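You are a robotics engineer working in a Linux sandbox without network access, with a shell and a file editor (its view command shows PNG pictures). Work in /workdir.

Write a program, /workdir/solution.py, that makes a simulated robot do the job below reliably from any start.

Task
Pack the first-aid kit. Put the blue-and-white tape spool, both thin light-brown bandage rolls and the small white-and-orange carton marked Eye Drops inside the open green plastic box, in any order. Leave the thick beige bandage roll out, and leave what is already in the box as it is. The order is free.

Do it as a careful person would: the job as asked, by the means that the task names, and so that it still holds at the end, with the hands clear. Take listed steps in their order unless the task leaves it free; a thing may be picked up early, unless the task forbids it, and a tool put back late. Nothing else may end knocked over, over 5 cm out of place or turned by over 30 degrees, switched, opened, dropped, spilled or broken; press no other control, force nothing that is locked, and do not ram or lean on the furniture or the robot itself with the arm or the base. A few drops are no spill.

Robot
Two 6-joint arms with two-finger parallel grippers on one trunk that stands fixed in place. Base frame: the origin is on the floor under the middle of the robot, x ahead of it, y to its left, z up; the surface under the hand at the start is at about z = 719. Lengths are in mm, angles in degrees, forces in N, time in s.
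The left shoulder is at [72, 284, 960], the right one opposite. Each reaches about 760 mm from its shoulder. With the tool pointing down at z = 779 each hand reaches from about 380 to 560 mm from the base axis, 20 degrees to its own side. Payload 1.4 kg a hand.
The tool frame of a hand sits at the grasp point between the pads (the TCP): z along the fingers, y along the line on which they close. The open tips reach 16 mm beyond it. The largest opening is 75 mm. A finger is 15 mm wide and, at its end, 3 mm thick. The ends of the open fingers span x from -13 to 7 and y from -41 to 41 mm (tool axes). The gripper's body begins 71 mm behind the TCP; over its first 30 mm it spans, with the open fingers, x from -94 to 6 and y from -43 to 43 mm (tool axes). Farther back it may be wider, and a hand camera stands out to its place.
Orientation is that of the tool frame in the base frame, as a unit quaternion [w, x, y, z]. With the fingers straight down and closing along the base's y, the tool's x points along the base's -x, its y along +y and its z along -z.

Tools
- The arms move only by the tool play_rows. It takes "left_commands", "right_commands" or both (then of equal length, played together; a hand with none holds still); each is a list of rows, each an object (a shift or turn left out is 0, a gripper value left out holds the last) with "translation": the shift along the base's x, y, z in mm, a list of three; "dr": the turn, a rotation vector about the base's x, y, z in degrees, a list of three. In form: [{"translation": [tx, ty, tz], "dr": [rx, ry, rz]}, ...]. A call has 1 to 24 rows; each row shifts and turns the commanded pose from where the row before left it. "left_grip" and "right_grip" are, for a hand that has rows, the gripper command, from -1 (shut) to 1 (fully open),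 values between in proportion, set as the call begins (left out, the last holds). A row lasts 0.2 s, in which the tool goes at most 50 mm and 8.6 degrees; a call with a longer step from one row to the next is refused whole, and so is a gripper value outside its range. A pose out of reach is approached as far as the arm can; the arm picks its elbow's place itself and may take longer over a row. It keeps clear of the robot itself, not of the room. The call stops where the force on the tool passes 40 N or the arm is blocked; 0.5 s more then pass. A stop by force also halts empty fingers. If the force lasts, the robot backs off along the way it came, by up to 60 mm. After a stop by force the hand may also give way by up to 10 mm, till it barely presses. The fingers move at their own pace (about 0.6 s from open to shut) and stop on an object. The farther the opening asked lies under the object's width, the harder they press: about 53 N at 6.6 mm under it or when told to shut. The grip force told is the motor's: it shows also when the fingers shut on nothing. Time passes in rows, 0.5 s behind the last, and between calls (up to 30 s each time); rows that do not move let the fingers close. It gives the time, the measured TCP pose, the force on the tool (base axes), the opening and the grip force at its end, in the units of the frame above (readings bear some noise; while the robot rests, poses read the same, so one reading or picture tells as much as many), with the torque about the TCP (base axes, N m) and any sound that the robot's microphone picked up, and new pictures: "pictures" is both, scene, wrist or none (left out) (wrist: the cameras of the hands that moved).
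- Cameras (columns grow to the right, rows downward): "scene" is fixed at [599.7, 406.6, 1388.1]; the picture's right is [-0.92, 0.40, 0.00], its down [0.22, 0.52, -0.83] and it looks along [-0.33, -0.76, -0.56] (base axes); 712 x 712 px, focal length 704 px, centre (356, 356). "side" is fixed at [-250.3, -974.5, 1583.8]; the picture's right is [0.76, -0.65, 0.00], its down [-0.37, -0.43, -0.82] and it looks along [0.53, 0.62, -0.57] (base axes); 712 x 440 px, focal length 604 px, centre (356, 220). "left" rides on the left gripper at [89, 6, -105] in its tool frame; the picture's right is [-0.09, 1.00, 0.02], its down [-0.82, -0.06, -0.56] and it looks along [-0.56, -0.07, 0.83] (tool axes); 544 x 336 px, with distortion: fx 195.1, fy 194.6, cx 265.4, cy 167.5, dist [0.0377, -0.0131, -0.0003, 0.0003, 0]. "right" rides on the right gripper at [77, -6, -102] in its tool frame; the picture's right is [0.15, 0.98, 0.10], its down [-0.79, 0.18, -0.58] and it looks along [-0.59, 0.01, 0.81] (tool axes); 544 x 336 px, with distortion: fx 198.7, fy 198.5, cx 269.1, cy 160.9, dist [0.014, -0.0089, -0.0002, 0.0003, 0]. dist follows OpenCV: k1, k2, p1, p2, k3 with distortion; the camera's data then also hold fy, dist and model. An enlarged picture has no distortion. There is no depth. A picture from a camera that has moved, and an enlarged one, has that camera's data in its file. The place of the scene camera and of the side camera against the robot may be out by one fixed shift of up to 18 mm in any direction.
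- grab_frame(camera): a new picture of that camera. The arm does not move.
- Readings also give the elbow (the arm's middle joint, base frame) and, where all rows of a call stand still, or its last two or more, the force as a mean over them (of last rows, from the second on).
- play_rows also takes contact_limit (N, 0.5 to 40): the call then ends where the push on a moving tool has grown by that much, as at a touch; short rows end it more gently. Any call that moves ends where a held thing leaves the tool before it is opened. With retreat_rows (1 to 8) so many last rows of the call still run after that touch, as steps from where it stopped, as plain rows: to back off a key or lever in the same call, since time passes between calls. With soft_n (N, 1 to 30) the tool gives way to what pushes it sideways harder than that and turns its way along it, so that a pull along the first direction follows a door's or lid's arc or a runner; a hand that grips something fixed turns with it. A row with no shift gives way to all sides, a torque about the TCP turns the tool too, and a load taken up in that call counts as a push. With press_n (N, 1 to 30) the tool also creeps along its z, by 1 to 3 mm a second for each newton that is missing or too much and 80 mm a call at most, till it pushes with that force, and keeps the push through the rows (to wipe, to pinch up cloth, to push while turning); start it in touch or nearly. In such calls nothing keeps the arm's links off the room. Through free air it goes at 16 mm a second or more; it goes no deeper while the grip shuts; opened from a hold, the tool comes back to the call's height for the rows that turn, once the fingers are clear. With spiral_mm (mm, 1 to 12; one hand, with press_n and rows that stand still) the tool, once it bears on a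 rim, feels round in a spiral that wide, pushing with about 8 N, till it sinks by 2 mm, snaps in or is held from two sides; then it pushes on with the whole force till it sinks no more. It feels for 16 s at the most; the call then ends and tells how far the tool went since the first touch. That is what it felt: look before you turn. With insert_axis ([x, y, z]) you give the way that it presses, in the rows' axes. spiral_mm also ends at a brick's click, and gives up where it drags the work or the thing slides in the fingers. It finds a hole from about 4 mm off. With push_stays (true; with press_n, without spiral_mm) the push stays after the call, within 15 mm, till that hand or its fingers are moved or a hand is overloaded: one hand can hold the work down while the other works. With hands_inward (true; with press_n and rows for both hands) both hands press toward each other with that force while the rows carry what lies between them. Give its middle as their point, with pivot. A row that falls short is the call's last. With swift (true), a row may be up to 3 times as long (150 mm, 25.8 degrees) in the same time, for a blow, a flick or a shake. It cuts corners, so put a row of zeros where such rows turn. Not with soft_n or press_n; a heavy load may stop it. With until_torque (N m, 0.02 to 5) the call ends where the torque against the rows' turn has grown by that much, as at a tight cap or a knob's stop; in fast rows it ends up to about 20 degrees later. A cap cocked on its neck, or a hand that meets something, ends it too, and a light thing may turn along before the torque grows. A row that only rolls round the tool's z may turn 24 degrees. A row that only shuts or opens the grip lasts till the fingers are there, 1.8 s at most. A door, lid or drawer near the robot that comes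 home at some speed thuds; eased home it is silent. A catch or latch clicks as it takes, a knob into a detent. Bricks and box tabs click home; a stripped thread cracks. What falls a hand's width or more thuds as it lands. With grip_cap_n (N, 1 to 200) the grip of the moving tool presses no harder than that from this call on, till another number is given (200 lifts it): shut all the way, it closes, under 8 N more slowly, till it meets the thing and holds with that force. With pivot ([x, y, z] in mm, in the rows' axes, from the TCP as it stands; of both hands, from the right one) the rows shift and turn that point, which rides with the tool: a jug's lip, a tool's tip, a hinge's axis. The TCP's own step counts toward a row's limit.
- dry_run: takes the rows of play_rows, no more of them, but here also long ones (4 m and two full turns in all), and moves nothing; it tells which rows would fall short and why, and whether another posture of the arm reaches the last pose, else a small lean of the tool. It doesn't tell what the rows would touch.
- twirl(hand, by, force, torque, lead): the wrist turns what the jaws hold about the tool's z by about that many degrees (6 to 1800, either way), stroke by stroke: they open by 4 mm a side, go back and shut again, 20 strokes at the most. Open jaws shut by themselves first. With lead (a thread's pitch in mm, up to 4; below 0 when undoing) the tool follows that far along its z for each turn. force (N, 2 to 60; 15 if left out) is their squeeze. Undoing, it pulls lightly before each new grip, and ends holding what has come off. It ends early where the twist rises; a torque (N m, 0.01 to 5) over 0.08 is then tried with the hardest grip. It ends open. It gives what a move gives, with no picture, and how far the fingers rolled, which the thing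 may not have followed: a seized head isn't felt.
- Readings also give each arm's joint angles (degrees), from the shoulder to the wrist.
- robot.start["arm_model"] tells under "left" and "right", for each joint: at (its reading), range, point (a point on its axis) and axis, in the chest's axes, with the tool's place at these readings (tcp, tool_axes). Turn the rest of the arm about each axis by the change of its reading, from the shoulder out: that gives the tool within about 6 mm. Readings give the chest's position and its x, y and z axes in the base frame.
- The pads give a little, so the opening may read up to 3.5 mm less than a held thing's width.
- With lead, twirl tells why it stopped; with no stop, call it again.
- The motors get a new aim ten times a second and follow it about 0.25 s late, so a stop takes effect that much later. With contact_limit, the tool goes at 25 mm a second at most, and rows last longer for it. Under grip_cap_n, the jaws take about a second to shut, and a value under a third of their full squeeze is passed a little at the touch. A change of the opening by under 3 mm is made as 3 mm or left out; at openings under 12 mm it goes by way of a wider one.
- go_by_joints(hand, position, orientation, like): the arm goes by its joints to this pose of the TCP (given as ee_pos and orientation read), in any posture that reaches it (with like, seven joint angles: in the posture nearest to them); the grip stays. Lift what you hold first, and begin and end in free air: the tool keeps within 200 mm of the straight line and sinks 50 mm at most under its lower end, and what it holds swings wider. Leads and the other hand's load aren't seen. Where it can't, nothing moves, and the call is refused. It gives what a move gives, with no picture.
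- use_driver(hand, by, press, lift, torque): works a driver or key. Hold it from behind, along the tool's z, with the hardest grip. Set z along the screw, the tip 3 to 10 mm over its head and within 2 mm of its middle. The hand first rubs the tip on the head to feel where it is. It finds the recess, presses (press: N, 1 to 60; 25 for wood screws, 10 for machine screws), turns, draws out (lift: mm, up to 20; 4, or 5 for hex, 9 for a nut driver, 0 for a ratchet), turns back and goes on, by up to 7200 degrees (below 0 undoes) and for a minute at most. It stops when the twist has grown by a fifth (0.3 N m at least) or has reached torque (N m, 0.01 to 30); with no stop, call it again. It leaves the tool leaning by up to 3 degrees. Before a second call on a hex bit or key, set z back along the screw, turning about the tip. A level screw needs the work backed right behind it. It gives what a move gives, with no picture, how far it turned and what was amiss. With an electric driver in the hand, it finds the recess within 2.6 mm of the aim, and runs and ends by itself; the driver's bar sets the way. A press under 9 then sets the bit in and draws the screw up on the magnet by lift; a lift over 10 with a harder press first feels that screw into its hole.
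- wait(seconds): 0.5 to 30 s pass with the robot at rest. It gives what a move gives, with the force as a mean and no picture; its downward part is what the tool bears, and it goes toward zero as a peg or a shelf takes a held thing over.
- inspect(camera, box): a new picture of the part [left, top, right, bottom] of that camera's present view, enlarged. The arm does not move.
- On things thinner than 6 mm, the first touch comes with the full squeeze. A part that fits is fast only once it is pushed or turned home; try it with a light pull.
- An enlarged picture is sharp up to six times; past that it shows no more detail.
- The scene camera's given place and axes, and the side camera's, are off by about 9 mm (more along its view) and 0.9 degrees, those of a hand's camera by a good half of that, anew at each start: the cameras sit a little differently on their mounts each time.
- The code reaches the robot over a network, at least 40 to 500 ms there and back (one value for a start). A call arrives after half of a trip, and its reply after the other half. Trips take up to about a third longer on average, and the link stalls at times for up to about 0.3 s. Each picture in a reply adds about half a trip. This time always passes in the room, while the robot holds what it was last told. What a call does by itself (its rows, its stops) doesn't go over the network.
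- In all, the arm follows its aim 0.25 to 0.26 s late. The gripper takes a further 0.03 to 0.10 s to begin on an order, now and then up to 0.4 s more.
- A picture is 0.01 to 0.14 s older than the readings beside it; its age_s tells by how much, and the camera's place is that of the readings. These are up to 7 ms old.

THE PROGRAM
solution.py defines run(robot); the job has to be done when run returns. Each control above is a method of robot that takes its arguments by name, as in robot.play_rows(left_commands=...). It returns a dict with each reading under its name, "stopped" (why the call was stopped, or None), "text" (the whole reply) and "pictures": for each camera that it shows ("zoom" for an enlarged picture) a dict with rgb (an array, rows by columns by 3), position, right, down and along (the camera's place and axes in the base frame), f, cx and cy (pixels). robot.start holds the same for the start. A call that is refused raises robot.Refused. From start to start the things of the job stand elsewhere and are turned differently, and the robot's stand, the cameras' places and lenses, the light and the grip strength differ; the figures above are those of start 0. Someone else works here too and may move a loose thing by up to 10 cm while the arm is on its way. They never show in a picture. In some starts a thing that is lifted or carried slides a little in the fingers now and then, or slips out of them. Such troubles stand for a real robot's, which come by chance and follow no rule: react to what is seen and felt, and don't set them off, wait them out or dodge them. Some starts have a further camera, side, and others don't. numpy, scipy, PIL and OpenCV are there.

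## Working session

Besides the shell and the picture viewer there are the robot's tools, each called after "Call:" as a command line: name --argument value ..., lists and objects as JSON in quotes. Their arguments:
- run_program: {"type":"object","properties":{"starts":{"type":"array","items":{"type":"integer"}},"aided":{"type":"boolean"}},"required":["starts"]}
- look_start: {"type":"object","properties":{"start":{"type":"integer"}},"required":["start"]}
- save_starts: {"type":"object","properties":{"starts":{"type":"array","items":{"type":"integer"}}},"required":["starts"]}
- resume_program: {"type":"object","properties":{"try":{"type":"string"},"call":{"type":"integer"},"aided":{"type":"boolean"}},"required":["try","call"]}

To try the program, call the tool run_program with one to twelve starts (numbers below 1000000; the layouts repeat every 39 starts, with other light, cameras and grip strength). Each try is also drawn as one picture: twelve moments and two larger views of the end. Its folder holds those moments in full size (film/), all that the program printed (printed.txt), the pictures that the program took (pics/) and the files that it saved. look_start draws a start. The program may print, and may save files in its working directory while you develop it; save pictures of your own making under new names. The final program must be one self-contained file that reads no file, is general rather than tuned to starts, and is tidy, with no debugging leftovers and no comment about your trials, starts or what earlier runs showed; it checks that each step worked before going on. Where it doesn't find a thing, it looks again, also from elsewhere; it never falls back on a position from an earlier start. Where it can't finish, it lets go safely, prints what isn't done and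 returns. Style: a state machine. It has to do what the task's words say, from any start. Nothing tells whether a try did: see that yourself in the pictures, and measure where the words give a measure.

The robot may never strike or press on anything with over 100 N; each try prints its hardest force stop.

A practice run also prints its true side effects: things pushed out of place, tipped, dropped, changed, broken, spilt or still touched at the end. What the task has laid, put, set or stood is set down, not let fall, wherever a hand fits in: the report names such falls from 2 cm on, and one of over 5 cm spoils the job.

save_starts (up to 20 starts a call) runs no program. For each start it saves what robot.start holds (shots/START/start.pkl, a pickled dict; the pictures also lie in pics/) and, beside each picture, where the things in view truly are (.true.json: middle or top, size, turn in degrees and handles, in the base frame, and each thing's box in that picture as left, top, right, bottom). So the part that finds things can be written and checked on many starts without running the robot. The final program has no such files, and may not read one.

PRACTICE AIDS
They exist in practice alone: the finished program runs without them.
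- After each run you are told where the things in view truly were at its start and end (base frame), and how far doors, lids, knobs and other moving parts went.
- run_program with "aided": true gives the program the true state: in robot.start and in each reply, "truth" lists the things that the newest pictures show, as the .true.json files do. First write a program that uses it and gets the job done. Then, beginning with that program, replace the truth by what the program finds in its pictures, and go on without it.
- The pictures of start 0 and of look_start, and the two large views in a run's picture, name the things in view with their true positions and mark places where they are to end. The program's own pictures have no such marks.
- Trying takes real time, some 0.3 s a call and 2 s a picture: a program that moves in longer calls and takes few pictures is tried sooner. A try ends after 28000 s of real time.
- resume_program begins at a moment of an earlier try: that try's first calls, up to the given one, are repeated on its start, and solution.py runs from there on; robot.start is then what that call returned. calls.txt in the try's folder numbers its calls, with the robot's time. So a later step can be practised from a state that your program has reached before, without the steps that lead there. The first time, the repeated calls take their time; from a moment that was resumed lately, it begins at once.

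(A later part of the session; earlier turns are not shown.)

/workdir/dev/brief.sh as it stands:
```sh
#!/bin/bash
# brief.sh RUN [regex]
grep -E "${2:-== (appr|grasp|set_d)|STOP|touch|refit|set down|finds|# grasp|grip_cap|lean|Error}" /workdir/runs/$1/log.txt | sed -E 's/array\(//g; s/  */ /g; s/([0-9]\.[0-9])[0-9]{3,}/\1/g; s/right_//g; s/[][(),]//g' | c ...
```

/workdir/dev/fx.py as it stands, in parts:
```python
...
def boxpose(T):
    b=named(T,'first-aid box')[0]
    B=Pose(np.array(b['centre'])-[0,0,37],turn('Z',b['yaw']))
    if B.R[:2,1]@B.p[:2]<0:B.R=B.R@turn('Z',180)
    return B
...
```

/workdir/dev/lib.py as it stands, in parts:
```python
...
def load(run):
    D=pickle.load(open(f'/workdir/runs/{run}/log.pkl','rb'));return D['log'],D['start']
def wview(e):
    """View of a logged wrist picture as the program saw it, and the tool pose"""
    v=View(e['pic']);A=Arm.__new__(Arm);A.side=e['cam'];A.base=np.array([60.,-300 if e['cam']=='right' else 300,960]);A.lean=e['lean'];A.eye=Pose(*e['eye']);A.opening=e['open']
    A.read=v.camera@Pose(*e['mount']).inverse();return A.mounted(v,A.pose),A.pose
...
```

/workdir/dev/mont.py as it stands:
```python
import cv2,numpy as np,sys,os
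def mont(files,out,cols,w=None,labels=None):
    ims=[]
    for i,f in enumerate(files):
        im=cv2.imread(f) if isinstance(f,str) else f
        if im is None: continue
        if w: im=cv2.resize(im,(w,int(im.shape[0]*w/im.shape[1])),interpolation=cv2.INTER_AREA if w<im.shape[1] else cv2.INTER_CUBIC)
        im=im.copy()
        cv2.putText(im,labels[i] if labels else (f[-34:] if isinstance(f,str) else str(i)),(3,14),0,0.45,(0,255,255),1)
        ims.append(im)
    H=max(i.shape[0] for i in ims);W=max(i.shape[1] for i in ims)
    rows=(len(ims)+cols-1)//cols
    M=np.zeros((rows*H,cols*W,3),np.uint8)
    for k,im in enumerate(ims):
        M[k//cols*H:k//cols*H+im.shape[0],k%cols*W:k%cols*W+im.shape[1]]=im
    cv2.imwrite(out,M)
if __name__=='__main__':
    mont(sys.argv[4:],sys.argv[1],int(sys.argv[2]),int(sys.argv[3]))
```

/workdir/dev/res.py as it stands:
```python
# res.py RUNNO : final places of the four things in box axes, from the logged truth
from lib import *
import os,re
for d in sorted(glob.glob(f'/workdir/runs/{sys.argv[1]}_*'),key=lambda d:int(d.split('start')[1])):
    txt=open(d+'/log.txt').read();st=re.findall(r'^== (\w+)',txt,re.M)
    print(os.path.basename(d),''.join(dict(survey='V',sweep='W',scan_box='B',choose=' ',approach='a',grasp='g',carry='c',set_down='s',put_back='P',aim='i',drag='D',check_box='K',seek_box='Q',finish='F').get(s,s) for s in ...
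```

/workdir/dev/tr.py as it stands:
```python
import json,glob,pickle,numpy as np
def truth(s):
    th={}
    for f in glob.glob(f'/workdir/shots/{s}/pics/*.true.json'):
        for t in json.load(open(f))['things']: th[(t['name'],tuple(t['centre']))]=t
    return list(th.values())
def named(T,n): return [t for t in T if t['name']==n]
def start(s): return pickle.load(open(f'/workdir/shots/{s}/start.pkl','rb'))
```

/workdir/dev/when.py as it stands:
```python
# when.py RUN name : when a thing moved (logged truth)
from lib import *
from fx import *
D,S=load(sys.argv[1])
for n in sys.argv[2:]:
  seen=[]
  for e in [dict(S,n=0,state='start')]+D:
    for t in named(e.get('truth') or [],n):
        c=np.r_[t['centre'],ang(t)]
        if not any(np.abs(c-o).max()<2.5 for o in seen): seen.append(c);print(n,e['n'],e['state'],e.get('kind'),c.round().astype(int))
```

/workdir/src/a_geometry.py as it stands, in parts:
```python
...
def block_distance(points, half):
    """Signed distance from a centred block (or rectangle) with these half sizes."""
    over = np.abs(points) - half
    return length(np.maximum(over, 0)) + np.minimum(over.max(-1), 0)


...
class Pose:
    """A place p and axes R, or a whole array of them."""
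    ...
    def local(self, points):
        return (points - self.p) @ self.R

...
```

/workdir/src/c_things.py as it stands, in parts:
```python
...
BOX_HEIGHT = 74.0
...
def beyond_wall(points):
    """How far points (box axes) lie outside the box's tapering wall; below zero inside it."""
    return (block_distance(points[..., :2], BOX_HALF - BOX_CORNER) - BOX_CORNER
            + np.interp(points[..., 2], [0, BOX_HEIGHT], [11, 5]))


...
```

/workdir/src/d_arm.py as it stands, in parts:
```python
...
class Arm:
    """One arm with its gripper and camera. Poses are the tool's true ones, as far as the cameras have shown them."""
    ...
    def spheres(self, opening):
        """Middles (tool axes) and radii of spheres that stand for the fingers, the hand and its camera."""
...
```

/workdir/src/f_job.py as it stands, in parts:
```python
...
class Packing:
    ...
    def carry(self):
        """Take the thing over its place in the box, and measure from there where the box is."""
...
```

Call:
run_program --starts '[15,2,8,12,14,17,19,9]' --aided true

```text
start 15: the program ran to its end; ended at 590 s after 304 calls; force stops 0; side effects: none; picture: runs/013_start15/film.png
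truly, at the start (base frame, mm): tape spool middle [741.0, -122.0, 733.0], turned -131.0 degrees; first-aid box middle [659.0, -261.0, 757.0], turned -128.0 degrees; bandage roll middle [572.0, -31.0, 732.0]; bandage roll middle [530.0, -130.0, 731.0]; eye drop carton middle [447.0, -57.0, 735.0], turned 51.0 degrees; tablet strip middle [506.0, -306.0, 733.0], turned -154.0 degrees; plaster pack middle [502.0, -296.0, 725.0], turned -154.0 degrees; tube cap middle [538.0, -385.0, 730.0], turned -32.0 degrees; antiseptic bottle middle [595.0, -211.0, 735.0], turned -38.0 degrees; ointment tube middle [558.0, -352.0, 725.0], turned -32.0 degrees; medicine spoon middle [603.0, -284.0, 726.0], turned -126.0 degrees; bottle cap middle [621.0, -177.0, 735.0], turned -38.0 degrees; crepe bandage middle [605.0, -376.0, 741.0]; vitamin strip middle [633.0, -258.0, 726.0], turned -127.0 degrees; cut tablet strip middle [638.0, -208.0, 725.0], turned -128.0 degrees; short tablet strip middle [646.0, -178.0, 738.0], turned 52.0 degrees
truly, at the end (base frame, mm): tape spool middle [701.0, -102.0, 733.0], turned -118.0 degrees; first-aid box middle [662.0, -262.0, 757.0], turned -128.0 degrees; bandage roll middle [630.0, -282.0, 736.0]; bandage roll middle [722.0, -326.0, 736.0]; eye drop carton middle [689.0, -236.0, 768.0], turned -28.0 degrees; tablet strip middle [506.0, -306.0, 733.0], turned -154.0 degrees; plaster pack middle [502.0, -296.0, 725.0], turned -154.0 degrees; tube cap middle [538.0, -385.0, 730.0], turned -32.0 degrees; antiseptic bottle middle [598.0, -210.0, 735.0], turned -38.0 degrees; ointment tube middle [558.0, -352.0, 725.0], turned -32.0 degrees; medicine spoon middle [604.0, -285.0, 726.0], turned -126.0 degrees; bottle cap middle [625.0,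 -176.0, 735.0], turned -38.0 degrees; crepe bandage middle [605.0, -376.0, 741.0]; vitamin strip middle [641.0, -255.0, 726.0], turned -126.0 degrees; cut tablet strip middle [643.0, -205.0, 725.0], turned -127.0 degrees; short tablet strip middle [650.0, -177.0, 738.0], turned 53.0 degrees
Not packed: 1 x tape spool

start 2: the program ran to its end; ended at 455 s after 205 calls; force stops 0; side effects: none; picture: runs/013_start2/film.png
truly, at the start (base frame, mm): tape spool middle [340.0, 92.0, 741.0], turned 174.0 degrees; first-aid box middle [478.0, 13.0, 765.0], turned -38.0 degrees; bandage roll middle [247.0, -74.0, 740.0]; bandage roll middle [346.0, -117.0, 739.0]; eye drop carton middle [236.0, -338.0, 743.0], turned 17.0 degrees; tablet strip middle [316.0, -5.0, 730.0], turned 56.0 degrees; cotton wool wad middle [389.0, 35.0, 736.0]; short tablet strip middle [395.0, 0.0, 747.0], turned 142.0 degrees; bottle cap middle [393.0, -25.0, 743.0], turned 52.0 degrees; cotton bud pouch middle [416.0, 139.0, 735.0]; cut tablet strip middle [424.0, -8.0, 733.0], turned -38.0 degrees; antiseptic bottle middle [427.0, -51.0, 743.0], turned 52.0 degrees; antiseptic bottle middle [470.0, 58.0, 746.0], turned -37.0 degrees; plaster pack middle [513.0, -148.0, 733.0], turned -63.0 degrees; tablet strip middle [523.0, -143.0, 741.0], turned -62.0 degrees; vitamin strip middle [475.0, -13.0, 734.0], turned -37.0 degrees
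truly, at the end (base frame, mm): tape spool middle [433.0, -49.0, 768.0], turned -163.0 degrees; first-aid box middle [478.0, 13.0, 765.0], turned -38.0 degrees; bandage roll middle [496.0, -20.0, 747.0]; bandage roll middle [541.0, 44.0, 747.0]; eye drop carton middle [451.0, 15.0, 776.0], turned -37.0 degrees; antiseptic bottle middle [427.0, -51.0, 743.0], turned 52.0 degrees; bottle cap middle [393.0, -24.0, 743.0], turned 52.0 degrees; plaster pack middle [513.0, -148.0, 733.0], turned -63.0 degrees; tablet strip middle [523.0, -143.0, 741.0], turned -62.0 degrees; cotton bud pouch middle [416.0, 139.0, 735.0]; short tablet strip middle [395.0, 0.0, 747.0], turned 141.0 degrees; tablet strip middle [316.0, -5.0, 730.0], turned 56.0 degrees; cut tablet strip middle [424.0, -8.0, 733.0], turned -38.0 degrees; foil tablet strip middle [476.0, 197.0, 731.0], turned -40.0 degrees; medicine spoon middle [502.0, -45.0, 734.0], turned -35.0 degrees; vitamin strip middle [472.0, -11.0, 734.0], turned -38.0 degrees
truly, parts that move: left bench drawer slides from 0 (shut) to 330 (open) mm: 0 at the start, 0 to 0 on the way, 0 at the end

start 8: the program ran to its end; ended at 375 s after 206 calls; force stops 0; side effects: none; picture: runs/013_start8/film.png
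truly, at the start (base frame, mm): tape spool middle [708.0, -222.0, 736.0], turned -175.0 degrees; first-aid box middle [649.0, -366.0, 760.0], turned -128.0 degrees; bandage roll middle [562.0, -135.0, 736.0]; bandage roll middle [520.0, -234.0, 735.0]; eye drop carton middle [372.0, -273.0, 738.0], turned -23.0 degrees; tablet strip middle [493.0, -403.0, 737.0], turned -140.0 degrees; plaster pack middle [487.0, -395.0, 729.0], turned -140.0 degrees; tube cap middle [527.0, -489.0, 734.0], turned -32.0 degrees; ointment tube middle [548.0, -456.0, 729.0], turned -32.0 degrees; antiseptic bottle middle [585.0, -315.0, 739.0], turned -38.0 degrees; medicine spoon middle [593.0, -388.0, 730.0], turned -127.0 degrees; crepe bandage middle [594.0, -480.0, 745.0]; bottle cap middle [611.0, -281.0, 739.0], turned -38.0 degrees; vitamin strip middle [623.0, -363.0, 729.0], turned -127.0 degrees; cut tablet strip middle [628.0, -312.0, 729.0], turned -128.0 degrees; empty foil wrapper middle [632.0, -392.0, 733.0], its own corners [[611.0, -367.0, 732.0], [599.0, -396.0, 733.0], [653.0, -417.0, 732.0], [665.0, -388.0, 732.0]], 100% lying open
truly, at the end (base frame, mm): tape spool middle [605.0, -360.0, 745.0], turned 166.0 degrees; first-aid box middle [649.0, -363.0, 760.0], turned -129.0 degrees; bandage roll middle [575.0, -331.0, 764.0]; bandage roll middle [672.0, -420.0, 743.0]; eye drop carton middle [681.0, -340.0, 772.0], turned -30.0 degrees; tablet strip middle [493.0, -403.0, 737.0], turned -140.0 degrees; plaster pack middle [487.0, -395.0, 729.0], turned -140.0 degrees; tube cap middle [527.0, -489.0, 734.0], turned -32.0 degrees; ointment tube middle [548.0, -456.0, 729.0], turned -32.0 degrees; antiseptic bottle middle [585.0, -312.0, 739.0], turned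 -39.0 degrees; medicine spoon middle [592.0, -385.0, 730.0], turned -128.0 degrees; crepe bandage middle [594.0, -480.0, 745.0]; bottle cap middle [612.0, -279.0, 739.0], turned -39.0 degrees; vitamin strip middle [622.0, -360.0, 729.0], turned -128.0 degrees; cut tablet strip middle [628.0, -310.0, 729.0], turned -129.0 degrees; short tablet strip middle [638.0, -279.0, 742.0], turned 52.0 degrees

start 12: the program ran to its end; ended at 397 s after 191 calls; force stops 0; side effects: none; picture: runs/013_start12/film.png
truly, at the start (base frame, mm): tape spool middle [706.0, -198.0, 736.0], turned 91.0 degrees; first-aid box middle [633.0, -338.0, 760.0], turned -128.0 degrees; bandage roll middle [547.0, -107.0, 736.0]; bandage roll middle [504.0, -205.0, 735.0]; eye drop carton middle [350.0, -27.0, 738.0], turned -61.0 degrees; tablet strip middle [482.0, -379.0, 737.0], turned -131.0 degrees; plaster pack middle [475.0, -372.0, 729.0], turned -131.0 degrees; antiseptic bottle middle [569.0, -287.0, 739.0], turned -38.0 degrees; bottle cap middle [595.0, -253.0, 739.0], turned -38.0 degrees; ointment tube middle [532.0, -427.0, 729.0], turned -32.0 degrees; tube cap middle [511.0, -461.0, 734.0], turned -32.0 degrees; medicine spoon middle [577.0, -360.0, 730.0], turned -127.0 degrees; short tablet strip middle [620.0, -254.0, 742.0], turned 51.0 degrees; cut tablet strip middle [612.0, -284.0, 729.0], turned -128.0 degrees; vitamin strip middle [607.0, -335.0, 729.0], turned -127.0 degrees; tablet strip middle [616.0, -176.0, 726.0], turned -34.0 degrees
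truly, at the end (base frame, mm): tape spool middle [564.0, -293.0, 764.0], turned 73.0 degrees; first-aid box middle [629.0, -335.0, 760.0], turned -129.0 degrees; bandage roll middle [591.0, -315.0, 744.0]; bandage roll middle [665.0, -398.0, 743.0]; eye drop carton middle [654.0, -319.0, 772.0], turned 152.0 degrees; tablet strip middle [482.0, -379.0, 737.0], turned -131.0 degrees; plaster pack middle [475.0, -372.0, 729.0], turned -131.0 degrees; antiseptic bottle middle [564.0, -282.0, 739.0], turned -35.0 degrees; bottle cap middle [589.0, -247.0, 739.0], turned -35.0 degrees; ointment tube middle [532.0, -427.0, 729.0], turned -32.0 degrees; tube cap middle [511.0, -461.0, 734.0], turned -32.0 degrees; medicine spoon middle [574.0, -357.0, 730.0], turned -127.0 degrees; short tablet strip middle [618.0, -251.0, 742.0], turned 52.0 degrees; vitamin strip middle [608.0, -334.0, 729.0], turned -127.0 degrees; tablet strip middle [616.0, -176.0, 726.0], turned -34.0 degrees; empty foil wrapper middle [614.0, -362.0, 733.0], its own corners [[595.0, -335.0, 732.0], [581.0, -363.0, 733.0], [633.0, -388.0, 732.0], [647.0, -360.0, 732.0]], 100% lying open

start 14: the program ran to its end; ended at 426 s after 197 calls; force stops 0; side effects: none; picture: runs/013_start14/film.png
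truly, at the start (base frame, mm): tape spool middle [709.0, -326.0, 731.0], turned 123.0 degrees; first-aid box middle [603.0, -435.0, 755.0], turned -140.0 degrees; bandage roll middle [564.0, -191.0, 731.0]; bandage roll middle [503.0, -280.0, 730.0]; eye drop carton middle [376.0, -104.0, 733.0], turned 44.0 degrees; plaster pack middle [439.0, -438.0, 723.0], turned -146.0 degrees; tablet strip middle [444.0, -447.0, 732.0], turned -146.0 degrees; antiseptic bottle middle [550.0, -372.0, 733.0], turned -49.0 degrees; tube cap middle [458.0, -531.0, 729.0], turned -44.0 degrees; ointment tube middle [486.0, -503.0, 724.0], turned -44.0 degrees; left bench drawer middle [207.0, -301.0, 588.0], slid to 0.0 (shut 0.0, open 330.0); bottle cap middle [583.0, -344.0, 733.0], turned -49.0 degrees; medicine spoon middle [543.0, -446.0, 724.0], turned -138.0 degrees; short tablet strip middle [607.0, -351.0, 737.0], turned 40.0 degrees; cut tablet strip middle [593.0, -378.0, 724.0], turned -139.0 degrees; vitamin strip middle [578.0, -427.0, 724.0], turned -139.0 degrees
truly, at the end (base frame, mm): tape spool middle [543.0, -377.0, 758.0], turned 90.0 degrees; first-aid box middle [608.0, -440.0, 755.0], turned -139.0 degrees; bandage roll middle [592.0, -448.0, 739.0]; bandage roll middle [640.0, -505.0, 737.0]; eye drop carton middle [640.0, -433.0, 766.0], turned -36.0 degrees; plaster pack middle [439.0, -438.0, 723.0], turned -146.0 degrees; tablet strip middle [444.0, -447.0, 732.0], turned -146.0 degrees; antiseptic bottle middle [554.0, -377.0, 733.0], turned -48.0 degrees; tube cap middle [458.0, -531.0, 729.0], turned -44.0 degrees; ointment tube middle [486.0, -503.0, 724.0], turned -44.0 degrees; left bench drawer middle [207.0, -301.0, 588.0], slid to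 0.0 (shut 0.0, open 330.0); bottle cap middle [586.0, -349.0, 733.0], turned -48.0 degrees; medicine spoon middle [549.0, -451.0, 724.0], turned -137.0 degrees; short tablet strip middle [610.0, -356.0, 737.0], turned -140.0 degrees; cut tablet strip middle [600.0, -381.0, 724.0], turned -137.0 degrees; crepe bandage middle [527.0, -536.0, 740.0]
truly, parts that move: left bench drawer slides from 0 (shut) to 330 (open) mm: 0 at the start, 0 to 0 on the way, 0 at the end

start 17: the program ran to its end; ended at 396 s after 200 calls; force stops 0; side effects: none; picture: runs/013_start17/film.png
truly, at the start (base frame, mm): tape spool middle [730.0, -250.0, 736.0], turned 84.0 degrees; first-aid box middle [647.0, -387.0, 760.0], turned -132.0 degrees; bandage roll middle [579.0, -150.0, 736.0]; bandage roll middle [529.0, -246.0, 735.0]; eye drop carton middle [541.0, -53.0, 738.0], turned 105.0 degrees; plaster pack middle [482.0, -407.0, 729.0], turned -139.0 degrees; tablet strip middle [489.0, -415.0, 737.0], turned -138.0 degrees; antiseptic bottle middle [587.0, -332.0, 739.0], turned -42.0 degrees; tube cap middle [516.0, -501.0, 734.0], turned -37.0 degrees; ointment tube middle [539.0, -469.0, 729.0], turned -37.0 degrees; bottle cap middle [616.0, -300.0, 739.0], turned -42.0 degrees
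truly, at the end (base frame, mm): tape spool middle [584.0, -338.0, 764.0], turned 58.0 degrees; first-aid box middle [647.0, -388.0, 760.0], turned -132.0 degrees; bandage roll middle [680.0, -444.0, 743.0]; bandage roll middle [619.0, -399.0, 743.0]; eye drop carton middle [669.0, -371.0, 772.0], turned -32.0 degrees; plaster pack middle [482.0, -407.0, 729.0], turned -139.0 degrees; tablet strip middle [489.0, -415.0, 737.0], turned -138.0 degrees; antiseptic bottle middle [588.0, -332.0, 739.0], turned -42.0 degrees; tube cap middle [516.0, -501.0, 734.0], turned -37.0 degrees; ointment tube middle [539.0, -469.0, 729.0], turned -37.0 degrees; bottle cap middle [617.0, -300.0, 739.0], turned -42.0 degrees; medicine spoon middle [588.0, -407.0, 730.0], turned -130.0 degrees

start 19: the program ran to its end; ended at 411 s after 193 calls; force stops 0; side effects: none; picture: runs/013_start19/film.png
truly, at the start (base frame, mm): tape spool middle [649.0, -361.0, 727.0], turned -117.0 degrees; first-aid box middle [577.0, -470.0, 751.0], turned -139.0 degrees; bandage roll middle [535.0, -227.0, 727.0]; bandage roll middle [474.0, -316.0, 726.0]; eye drop carton middle [367.0, -287.0, 729.0], turned -136.0 degrees; tablet strip middle [419.0, -477.0, 728.0], turned -147.0 degrees; plaster pack middle [414.0, -468.0, 719.0], turned -147.0 degrees; antiseptic bottle middle [523.0, -408.0, 729.0], turned -49.0 degrees; bottle cap middle [555.0, -380.0, 729.0], turned -49.0 degrees; ointment tube middle [461.0, -540.0, 720.0], turned -43.0 degrees; tube cap middle [434.0, -569.0, 725.0], turned -43.0 degrees; medicine spoon middle [517.0, -482.0, 720.0], turned -137.0 degrees; short tablet strip middle [580.0, -386.0, 733.0], turned 41.0 degrees; cut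 tablet strip middle [566.0, -414.0, 720.0], turned -139.0 degrees; vitamin strip middle [552.0, -462.0, 720.0], turned -138.0 degrees; empty foil wrapper middle [555.0, -493.0, 723.0], its own corners [[539.0, -465.0, 723.0], [523.0, -491.0, 723.0], [572.0, -522.0, 722.0], [588.0, -495.0, 722.0]], 100% lying open
truly, at the end (base frame, mm): tape spool middle [514.0, -410.0, 755.0], turned 146.0 degrees; first-aid box middle [577.0, -471.0, 751.0], turned -139.0 degrees; bandage roll middle [595.0, -538.0, 734.0]; bandage roll middle [557.0, -474.0, 735.0]; eye drop carton middle [604.0, -465.0, 762.0], turned 142.0 degrees; tablet strip middle [419.0, -477.0, 728.0], turned -147.0 degrees; plaster pack middle [414.0, -468.0, 719.0], turned -147.0 degrees; antiseptic bottle middle [523.0, -408.0, 729.0], turned -49.0 degrees; bottle cap middle [556.0, -380.0, 729.0], turned -49.0 degrees; ointment tube middle [461.0, -540.0, 720.0], turned -43.0 degrees; tube cap middle [434.0, -569.0, 725.0], turned -43.0 degrees; medicine spoon middle [518.0, -482.0, 720.0], turned -137.0 degrees; short tablet strip middle [580.0, -386.0, 733.0], turned 41.0 degrees; cut tablet strip middle [568.0, -413.0, 720.0], turned -139.0 degrees; vitamin strip middle [558.0, -464.0, 720.0], turned -138.0 degrees; crepe bandage middle [502.0, -573.0, 736.0]

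start 9: the program ran to its end; ended at 447 s after 188 calls; force stops 0; side effects: none; picture: runs/013_start9/film.png
truly, at the start (base frame, mm): tape spool middle [707.0, -238.0, 740.0], turned -178.0 degrees; first-aid box middle [624.0, -364.0, 764.0], turned -133.0 degrees; bandage roll middle [558.0, -126.0, 740.0]; bandage roll middle [507.0, -221.0, 739.0]; eye drop carton middle [430.0, -172.0, 742.0], turned -20.0 degrees; plaster pack middle [463.0, -377.0, 733.0], turned -145.0 degrees; tablet strip middle [468.0, -386.0, 741.0], turned -145.0 degrees; antiseptic bottle middle [565.0, -308.0, 743.0], turned -43.0 degrees; tube cap middle [492.0, -476.0, 738.0], turned -37.0 degrees; ointment tube middle [516.0, -445.0, 733.0], turned -37.0 degrees; left bench drawer middle [215.0, -276.0, 598.0], slid to 0.0 (shut 0.0, open 330.0); medicine spoon middle [566.0, -381.0, 734.0], turned -132.0 degrees; short tablet strip middle [619.0, -280.0, 746.0], turned 47.0 degrees; vitamin strip middle [598.0, -359.0, 733.0], turned -132.0 degrees; cut tablet strip middle [608.0, -308.0, 733.0], turned -133.0 degrees; crepe bandage middle [560.0, -473.0, 749.0]
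truly, at the end (base frame, mm): tape spool middle [546.0, -316.0, 768.0], turned 153.0 degrees; first-aid box middle [617.0, -362.0, 764.0], turned -132.0 degrees; bandage roll middle [576.0, -348.0, 749.0]; bandage roll middle [648.0, -417.0, 747.0]; eye drop carton middle [641.0, -349.0, 776.0], turned -32.0 degrees; plaster pack middle [463.0, -377.0, 733.0], turned -145.0 degrees; tablet strip middle [468.0, -386.0, 741.0], turned -145.0 degrees; antiseptic bottle middle [555.0, -306.0, 743.0], turned -38.0 degrees; tube cap middle [492.0, -476.0, 738.0], turned -37.0 degrees; ointment tube middle [516.0, -445.0, 733.0], turned -37.0 degrees; medicine spoon middle [560.0, -380.0, 734.0], turned -131.0 degrees; vitamin strip middle [590.0, -356.0, 733.0], turned -131.0 degrees; short tablet strip middle [611.0, -278.0, 746.0], turned 48.0 degrees; empty foil wrapper middle [596.0, -386.0, 737.0], its own corners [[578.0, -359.0, 736.0], [563.0, -386.0, 737.0], [614.0, -414.0, 736.0], [629.0, -386.0, 736.0]], 100% lying open; crepe bandage middle [560.0, -473.0, 749.0]; tablet strip middle [621.0, -201.0, 730.0], turned -39.0 degrees
truly, parts that move: left bench drawer slides from 0 (shut) to 330 (open) mm: 0 at the start, 0 to 0 on the way, 0 at the end
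```

```bash
cd /workdir/dev && python res.py 013; python fx.py 013 | cut -c1-110; python pe.py 013; ./brief.sh 013_start15 '== .*tape|finds|# grasp|refine|at drag|at grasp|STOP|leads' 170 | sed -n '/tape/,$p' | grep -A200 'approach tape' | head -70
```

```text
013_start2 VKB aigcsB aigcsB aigcsB aigcsB VKBVKB F 
013_start8 VKB aigcsB aaiaigcsB aaigcsB aigcsB V F 
013_start9 VKB aigcsB aigcsB aigcsB aigcsB V F 
013_start12 VKB aigcsB aigcsB aigcsB aigcsB V F 
013_start14 VKB aaigcsB aaigcsB aaigcsB aigcsB V F 
013_start15 VKB aigcsB aaigcsB aigcsB aaiD aiD aiD aig aig aig aiaig aig aiaig aig V F 
013_start17 VKB aigcsB aigcsB aigcsB a V aigcsB V F 
013_start19 VKB aigcsB aigcsB aigcsB aigcsB V F 
013_start2 band(31,63,19)y70t1 band(35,-15,19)y98t9 eye (-23,-15,48)y1t4 tape(3,-77,40)y55t5 | vitamin strip: 
013_start8 band(22,-78,41)y167t3 band(30,54,20)y68t1 eye (-38,10,49)y99t4 tape(25,-36,22)y115t0 | first-aid bo
013_start9 band(17,-40,22)y14t2 band(20,60,20)y68t0 eye (-26,9,49)y100t4 tape(13,-84,41)y105t4 | first-aid box
013_start12 band(26,68,20)y69t0 band(8,-42,21)y9t3 eye (-28,9,49)y101t4 tape(8,-77,41)y22t4 | first-aid box: 5
013_start14 band(17,-4,21)y100t2 band(18,70,19)y132t2 eye (-29,16,48)y103t4 tape(8,-90,40)y49t5 | first-aid bo
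013_start15 band(13,87,16)y173t8 band(35,-13,16)y103t3 eye (-37,5,48)y100t4 tape(-150,-68,13)y10t0 OUT! tape(-
013_start17 band(20,62,20)y87t2 band(27,-13,20)y117t5 eye (-27,5,49)y100t4 tape(5,-80,41)y10t2 | medicine spoo
013_start19 band(17,-11,21)y100t0 band(30,62,20)y129t1 eye (-24,13,48)y101t4 tape(8,-87,41)y105t4 | vitamin st
start12 b(24,60,y70 l0 t0) e(4,-6,0,y-1) T(3,-1,5) | b(8,-45,y0 l10 t0) e(2,-2,-9,y8) T(1,0,-7) | e(-28,5,y100 l0 t0) e(4,-2,1,y1) T(4,1,4) | t(4,-80,y90 l0 t18) e(0,-5,-2) T(5,0,-3)
start14 b(20,65,y130 l-20 t0) e(4,-2,-4,y1) T(4,0,3) | b(16,-10,y100 l-10 t0) e(4,-4,-2,y-1) T(4,0,-2) | e(-28,10,y100 l0 t0) e(5,-3,0,y2) T(5,-1,3) | t(0,-80,y90 l0 t18) e(-13,-1,-0) T(6,-2,0)
start15 b(12,80,y170 l-20 t0) e(5,-6,-16,y7) T(6,-2,2) | b(20,-15,y110 l-10 t0) e(-8,-12,-3,y-3) T(6,2,3) | e(-32,0,y100 l6 t0) e(7,-1,0,y1) T(6,0,2)
start17 b(16,65,y90 l0 t0) e(-4,-2,3,y-3) T(1,-1,1) | b(24,-20,y120 l-20 t0) e(4,-6,-10,y-3) T(4,-1,-7) | e(-28,0,y100 l6 t0) e(4,-3,1,y0) T(4,-1,-2) | t(4,-80,y90 l0 t18) e(-1,-1,-2) T(6,-1,-6)
start19 b(20,65,y130 l-20 t0) e(-7,-9,-0,y-1) T(6,-0,-2) | b(16,-15,y100 l-10 t0) e(3,-4,-2,y0) T(7,-0,-5) | e(-28,10,y100 l0 t0) e(0,-6,-3,y1) T(7,0,-7) | t(4,-80,y90 l0 t0) e(-8,1,-2) T(1,0,-7)
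start2 b(28,60,y70 l-10 t0) e(4,-2,-1,y0) T(4,0,2) | b(28,-20,y110 l-10 t-18) e(7,-5,-3,y-12) T(4,-1,9) | e(-28,-10,y0 l0 t-12) e(-3,-7,0,y1) T(2,2,4) | t(-0,-80,y100 l0 t0) e(4,-2,-3) T(2,-0,-4)
start8 b(24,55,y70 l0 t0) e(-4,-3,0,y-2) T(-8,-1,4) | b(16,-75,y160 l10 t0) e(-9,0,-3,y7) T(2,-1,1) | e(-28,-0,y100 l0 t0) e(7,-1,1,y2) T(4,-0,-0) | t(20,-30,y80 l-6 t12) e(-8,-1,-0) T(4,-1,0)
start9 b(24,55,y70 l0 t0) e(5,1,0,y-1) T(3,-1,4) | b(12,-40,y20 l0 t0) e(-3,-5,-9,y-5) T(3,-0,-10) | e(-28,5,y100 l0 t0) e(2,-4,1,y0) T(4,-0,2) | t(8,-80,y90 l0 t18) e(-6,-2,1) T(3,-1,-1)
b 16 median [ 3.5 -4.0 -2.5  3.6 -0.5  1.5] mad [ 2.3  2.7  3.7  2.0  0.4  3.9]
e 8 median [ 3.7 -3.2  0.5  4.3  0.2  1.9] mad [ 3.7  2.2  0.7  0.9  0.6  3.0]
t 7 median [-6.0 -1.2 -2.0  3.7 -0.6 -2.6] mad [ 7.7  0.9  1.5  2.7  0.8  4.0]
== approach tape spool
 # grasp 158 395 404 414 39.0 -24.2 17.7 -0.0  736.8 -136.0 743.7 123.0 29.0 -86.0 512.0
 # finds 't' 0.82  749.1 -103.6 729.4 -2.0
 # grasp 138 39.0 -24.2 17.7 -0.0  745.2 -111.6 750.8 124.0 16.0 -87.0 510.0
== approach tape spool
 # grasp 136 39.0 -24.2 17.7 -0.0  745.2 -111.6 750.8 124.0 16.0 -87.0 510.0
 # finds 't' 1.0  743.8 -109.9 732.2 -1.0 't' 0.39 767.6 -96.1 730.3 -154.0
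 # grasp 122 39.0 -24.2 17.7 -0.0  739.5 -116.5 752.9 122.0 23.0 -87.0 508.0
== aim tape spool
 # refine 0.98 -1.4 1.6 0.0  0.6 -0.4 -0.1
 # grasp 120 39.0 -24.2 17.7 -0.0  738.1 -114.9 753.0 122.0 23.0 -87.0 507.0
== drag tape spool
 # at drag 3.5 0.9 9.2
== choose tape spool
== approach tape spool
 # grasp 120 125 149 387 390 39.0 -24.8 16.9 -0.0  738.3 -114.6 753.0 122.0 23.0 -87.0 507.0
 # finds 't' 1.0  727.0 -100.1 732.9 -3.0
 # grasp 143 105 39.0 -24.8 16.9 -0.0  723.3 -106.7 754.2 125.0 23.0 -86.0 498.0
== aim tape spool
 # refine 1.0 -2.6 -0.2 -0.9  0.5 -0.4 0.0
 # grasp 142 101 39.0 -24.8 16.9 -0.0  720.7 -106.7 753.3 125.0 23.0 -86.0 496.0
== drag tape spool
 # at drag 3.2 1.5 8.9
== choose tape spool
== approach tape spool
 # grasp 136 101 112 128 171 378 39.0 -25.1 16.5 -0.0  720.8 -106.5 753.3 125.0 23.0 -86.0 496.0
 # finds 't' 0.94 707.9 -92.3 738.0 -1.0 't' 0.39 727.3 -72.1 735.3 -135.0
 # grasp 95 83 39.0 -25.1 16.5 -0.0 705.6 -99.9 761.1 132.0 16.0 -86.0 489.0
== aim tape spool
 # refine 1.0 -1.0 -4.4 -2.5 -0.6 0.2 -0.0
 # grasp 98 83 39.0 -25.1 16.5 -0.0  704.9 -104.0 759.1 134.0 16.0 -86.0 494.0
== drag tape spool
 # at drag 3.7 1.3 5.2
== choose tape spool
== approach tape spool
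 # grasp 92 39.0 48.0 700.6 -98.6 749.6 133.0 5.0 -10.0 505.0
 # finds 't' 1.0 707.8 -90.1 735.2 -4.0 't' 0.74 731.6 -79.8 734.0 -157.0
 # grasp 90 39.0 48.0 701.5 -91.8 749.4 133.0 8.0 -8.0 510.0
== aim tape spool
 # refine 0.95 -0.2 1.5 -0.7  0.8 0.6 -0.0
 # grasp 90 39.0 48.0 701.5 -90.3 748.7 133.0 8.0 -8.0 511.0
== grasp tape spool
 # at grasp  1.9 -0.0 31.4
== choose tape spool
== approach tape spool
 # grasp 90 39.0 48.0 701.5 -90.3 748.7 133.0 8.0 -8.0 511.0
 # finds 't' 0.99 708.5 -89.0 735.8 -6.0 't' 0.6 741.6 -76.6 729.9 -163.0
 # grasp 88 39.0 48.0 702.3 -90.9 750.0 133.0 6.0 -10.0 510.0
== aim tape spool
 # refine 0.55  0.0 -2.4 -0.9 0.2 0.3 0.0
 # grasp 89 39.0 48.0 702.1 -93.2 749.1 133.0 6.0 -10.0 509.0
== grasp tape spool
 # at grasp  0.5 1.0 31.3
== choose tape spool
== approach tape spool
 # grasp 89 39.0 48.0 702.1 -93.2 749.1 133.0 6.0 -10.0 509.0
 # finds 't' 0.98 706.8 -88.9 735.8 -6.0 't' 0.76 732.0 -78.8 733.9 -159.0
 # grasp 87 39.0 48.0 700.6 -90.8 750.0 133.0 6.0 -10.0 508.0
== aim tape spool
 # refine 0.47 -0.0 -1.2 -0.5 0.1 0.2 0.1
 # grasp 88 39.0 48.0 700.5 -92.0 749.5 133.0 6.0 -10.0 508.0
== grasp tape spool
 # at grasp  1.7 -0.7 32.4
== choose tape spool
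== approach tape spool
 # grasp 88 39.0 48.0 700.5 -92.0 749.5 133.0 6.0 -10.0 508.0
 # finds 't' 0.99 707.0 -88.7 735.6 -7.0 't' 0.74 733.8 -77.9 732.6 -158.0
 # grasp 88 39.0 48.0 700.7 -90.6 749.8 133.0 7.0 -9.0 509.0
== aim tape spool
 # refine 0.42  0.0 -0.2 -0.1 0.1 0.3 0.1
```

```bash
cd /workdir/dev && grep -n -B22 -m1 'at grasp \[ 1.9' ../runs/013_start15/log.txt | cut -c1-190; cat > e36.py <<'E'
from lib import *
D,S=load('013_start15');E=[e for e in D if 'pic' in e and e['kind']=='tape spool'];print([(e['n'],e['state']) for e in E][:20])
E
python e36.py
```

```text
360-   # grasp ([92], 39.0, 48.0, array([700.6, -98.6, 749.6]), array([133.0,   5.0, -10.0, 505.0]))
361-  203 r t=413.9 n=12 p=[677.7 -92.4 849.6] lag=[   1.4    5.0 -103.6] F=[ 3.5  0.6 -2.7] o=0.0 g=0.0  
362-  204 r t=418.8 n=21 p=[697.7 -98.0 865.7] lag=[-19.2  10.2  -6.4] F=[-12.8  -4.0  -0.4] o=0.0 g=0.0  
363-  205 r t=420.1 n=1 p=[698.1 -98.5 863.6] lag=[ 0.6 -0.7 -4.3] F=[3.0 2.0 0.6] o=75.0 g=0.1 right_grip=1.00  
364-  206 picture right
365-   # finds [('t', 1.0, array([707.8, -90.1, 735.2]), -4.0), ('t', 0.74, array([731.6, -79.8, 734.0]), -157.0)]
366-   # grasp ([90], 39.0, 48.0, array([701.5, -91.8, 749.4]), array([133.0,   8.0,  -8.0, 510.0]))
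367-   cpu 1.66
368-== aim tape spool
369-  207 r t=423.4 n=6 p=[701.3 -96.3 822.7] lag=[-2.6 -2.9 36.6] F=[ 1.2  0.8 -0.9] o=75.0 g=0.1  
370-  208 r t=424.7 n=3 p=[696.3 -93.6 812.8] lag=[3.2 1.1 2.6] F=[-1.0 -0.2 -0.3] o=75.0 g=0.0  
371-  209 r t=426.0 n=3 p=[701.1 -91.6 823.1] lag=[-3.9  1.7 -8.7] F=[-8.3 -3.4  0.2] o=75.0 g=0.0  
372-  210 r t=428.3 n=7 p=[700.4 -91.0 793.7] lag=[-1.1  1.8 21.9] F=[-13.6  -5.8   2.0] o=75.0 g=0.1  
373-  211 picture right
374-   # refine 0.95 [-0.2  1.5 -0.7] [ 0.8  0.6 -0.0]
375-   # grasp ([90], 39.0, 48.0, array([701.5, -90.3, 748.7]), array([133.0,   8.0,  -8.0, 511.0]))
376-   cpu 0.69
377-== grasp tape spool
378-  212 r t=431.4 n=1 p=[700.8 -91.5 789.2] lag=[-1.1  2.2 -2.7] F=[3.1 0.6 0.3] o=54.0 g=0.1 right_grip=0.47  
379-  213 r t=432.9 n=4 p=[699.2 -91.6 783.2] lag=[0.5 2.3 3.3] F=[-6.8 -2.9  1.5] o=54.0 g=0.1  
380-  214 r t=434.4 n=4 p=[703.1 -90.1 780.6] lag=[-3.3  1.6 -3.1] F=[-9.0 -3.6  2.4] o=54.0 g=0.1  
381-  215 r t=435.9 n=4 p=[703.4 -90.3 780.1] lag=[ -2.3   2.7 -11.2] F=[0.9 0.0 5.0] o=54.0 g=0.0  
382:   # at grasp [ 1.9 -0.0 31.4]
[(145, 'approach'), (147, 'approach'), (151, 'aim'), (160, 'drag'), (162, 'drag'), (166, 'approach'), (170, 'aim'), (179, 'drag'), (181, 'drag'), (185, 'approach'), (189, 'aim'), (200, 'drag'), (202, 'drag'), (206, 'approach'), (211, 'aim'), (219, 'approach'), (222, 'aim'), (230, 'approach'), (234, 'aim'), (243, 'approach')]
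```

View /workdir/runs/013_start15/film.png

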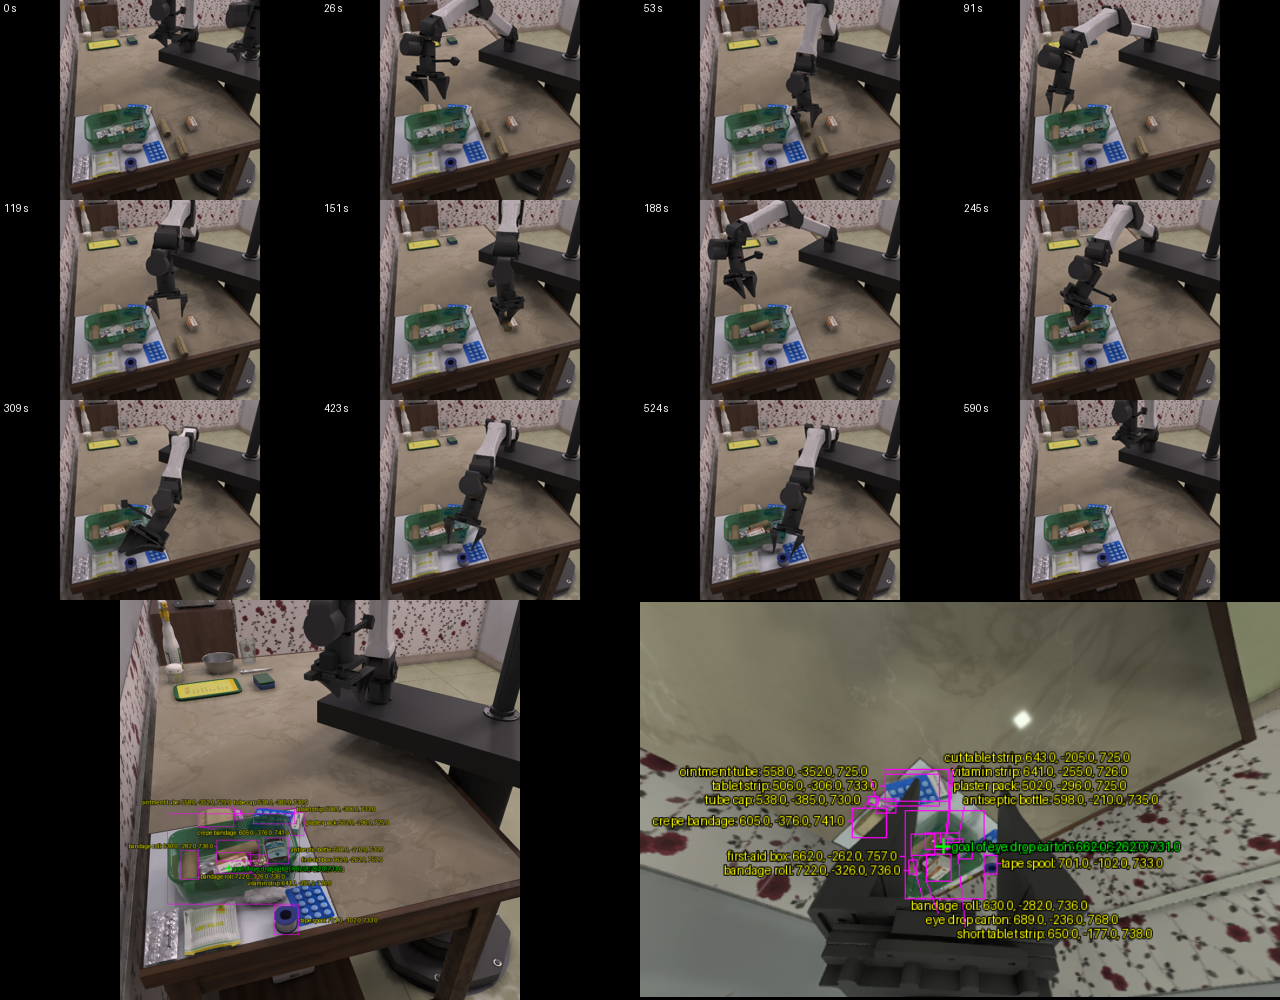

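```bash
cd /workdir/dev && cat > e36.py <<'E'
from lib import *
from fx import *
D,S=load('013_start15')
print([j['range'] for j in S['arm_model']['right']['joints']] if 'joints' in S['arm_model']['right'] else S['arm_model']['right'])
for e in D:
    if 'q' in e and (209<e['n']<217 or 223<e['n']<228): print(e['n'],e['q'],e['p'],e['aim'][0],e['F'])
e=[e for e in D if e['n']==211 and 'pic' in e][0];v,tool=wview(e);arm=Arm(type('R',(),dict(start=S)),'right');B=Pose(*e['box']);print(B.p,boxpose(S['truth']).p)
tool.p[2]=780;m,r=arm.spheres(54);l=B.local(tool.carry(m));ob=block_distance(np.maximum(np.stack([beyond_wall(l)+50,l[...,2]],-1),0),[55,BOX_HEIGHT])-r
for k in np.argsort(ob)[:6]: print(m[k],r[k],l[k],ob[k].round())
E
python e36.py; python when.py 013_start15 'first-aid box' 'tablet strip'; ls ../runs/013_start15/film/; python - <<'E'
import cv2,glob
f=sorted(glob.glob('/workdir/runs/013_start15/film/*'));import numpy as np
ims=[cv2.imread(f[k]) for k in (9,10)];print(ims[0].shape)
cv2.imwrite('/workdir/view/a.png',np.hstack([cv2.resize(np.clip(i[300:620,120:440]*1.6,0,255).astype('uint8'),None,fx=2,fy=2) for i in ims]))
E
```

```text
{'at': [11.92, 7.44, 0.0, 95.78, 76.66, 89.65, 11.97], 'range': [[-148.0, 173.0], [-88.0, 118.0], [0.0, 0.0], [2.0, 175.0], [-88.0, 88.0], [2.0, 178.0], [-118.0, 118.0]], 'point': [[60.0, -300.0, -40.9], [79.6, -295.8, 0.0], [79.6, -295.8, 0.0], [113.0, -288.8, 261.8], [359.8, -236.7, 264.2], [398.6, -228.5, 190.2], [360.0, -236.4, 154.9]], 'axis': [[0.0, 0.0, 1.0], [-0.2066, 0.9784, 0.0], [0.0, 0.0, 0.0], [-0.2066, 0.9784, 0.0], [-0.2066, 0.9784, 0.0], [-0.9784, -0.2066, -0.002], [0.0007, 0.0064, -1.0]], 'slides': [False, False, False, False, False, False, False], 'tcp': [316.1, -235.6, 23.8], 'tool_axes': [[-1.0, 0.0008, -0.0007], [0.0008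, 1.0, 0.0064], [0.0007, 0.0064, -1.0]]}
210 [20.6, 78.1, 0.0, 31.7, 23.3, 98.3, -7.8] [700.4, -91.0, 793.7] [699.3 -89.2 815.6] [-13.6, -5.8, 2.0]
212 [20.6, 78.5, 0.0, 31.9, 22.6, 98.6, -7.5] [700.8, -91.5, 789.2] [699.7 -89.3 786.5] [3.1, 0.6, 0.3]
213 [20.6, 78.7, 0.0, 32.9, 21.8, 98.6, -7.5] [699.2, -91.6, 783.2] [699.7 -89.3 786.5] [-6.8, -2.9, 1.5]
214 [20.7, 80.6, 0.0, 29.8, 22.4, 98.5, -7.6] [703.1, -90.1, 780.6] [699.8 -88.5 777.5] [-9.0, -3.6, 2.4]
215 [20.8, 80.6, 0.0, 30.0, 22.0, 99.0, -7.8] [703.4, -90.3, 780.1] [701.1 -87.6 768.9] [0.9, 0.0, 5.0]
216 [20.7, 72.5, 0.0, 30.2, 31.9, 98.8, -7.9] [690.7, -94.8, 846.2] [700.6 -87.6 759.5] [-1.9, -1.2, -1.9]
224 [20.1, 78.2, 0.0, 33.3, 21.1, 96.2, -9.7] [702.1, -91.7, 787.1] [701.7 -92.2 787.4] [-7.5, -2.5, 2.3]
225 [20.1, 78.2, 0.0, 34.5, 19.6, 96.3, -9.7] [702.5, -91.9, 782.7] [702.1 -93.2 778.2] [4.4, 3.3, 2.5]
226 [20.1, 79.7, 0.0, 31.5, 21.7, 96.4, -9.7] [702.6, -92.2, 780.4] [702.1 -94.4 768.7] [-8.5, -2.3, 4.2]
227 [19.9, 72.1, 0.0, 30.0, 32.5, 96.2, -9.8] [691.6, -98.3, 849.7] [701.1 -95.7 758.5] [5.2, 2.0, -1.6]
[ 666.0 -259.1  713.3] [ 659.0 -261.0  720.0]
[  99.0   -4.0 -114.7] 18.0 [ -15.9 -155.5   72.0] 19.0
[  84.6   -3.5 -114.7] 7.0 [ -25.5 -152.8   82.3] 28.0
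[  70.2   -3.0 -114.7] 7.0 [ -35.1 -150.0   92.7] 30.0
[  55.8   -2.5 -114.7] 7.0 [ -44.7 -147.3  103.0] 34.0
[  7.0 -48.8 -48.3] 0.0 [-93.2 -66.1 102.2] 35.0
[  7.0 -44.5 -39.1] 0.0 [-100.6  -65.6   95.4] 35.0
first-aid box 0 start None [ 659 -261  757 -128    0]
first-aid box 289 approach tape spool [ 662 -262  757 -128    0]
tablet strip 0 start None [ 506 -306  733 -154    0]
tablet strip 13 approach bandage roll [ 641 -100  722  -34    0]
00_0s.png
01_26s.png
02_53s.png
03_91s.png
04_119s.png
05_151s.png
06_188s.png
07_245s.png
08_309s.png
09_423s.png
10_524s.png
11_590s.png
(400, 640, 3)
```

View /workdir/view/a.png

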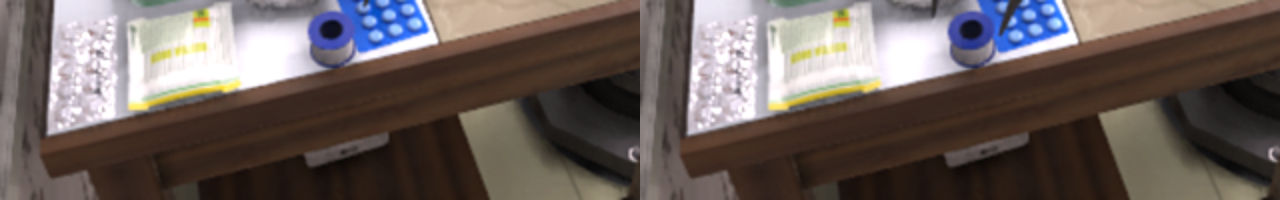

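```bash
cd /workdir/dev && python - <<'E'
import cv2,glob
f=sorted(glob.glob('/workdir/runs/013_start15/film/*'));import numpy as np
def c(k,y,x): return cv2.resize(np.clip(cv2.imread(f[k])[y:y+150,x:x+150]*1.9,0,255).astype('uint8'),None,fx=2.8,fy=2.8,interpolation=cv2.INTER_CUBIC)
cv2.imwrite('/workdir/view/a.png',np.vstack([np.hstack([c(9,190,190),c(10,190,190),c(8,180,160)]),np.hstack([c(1,70,160),c(6,60,130),c(7,140,170)])]))
E
```

```text
(no output)
```

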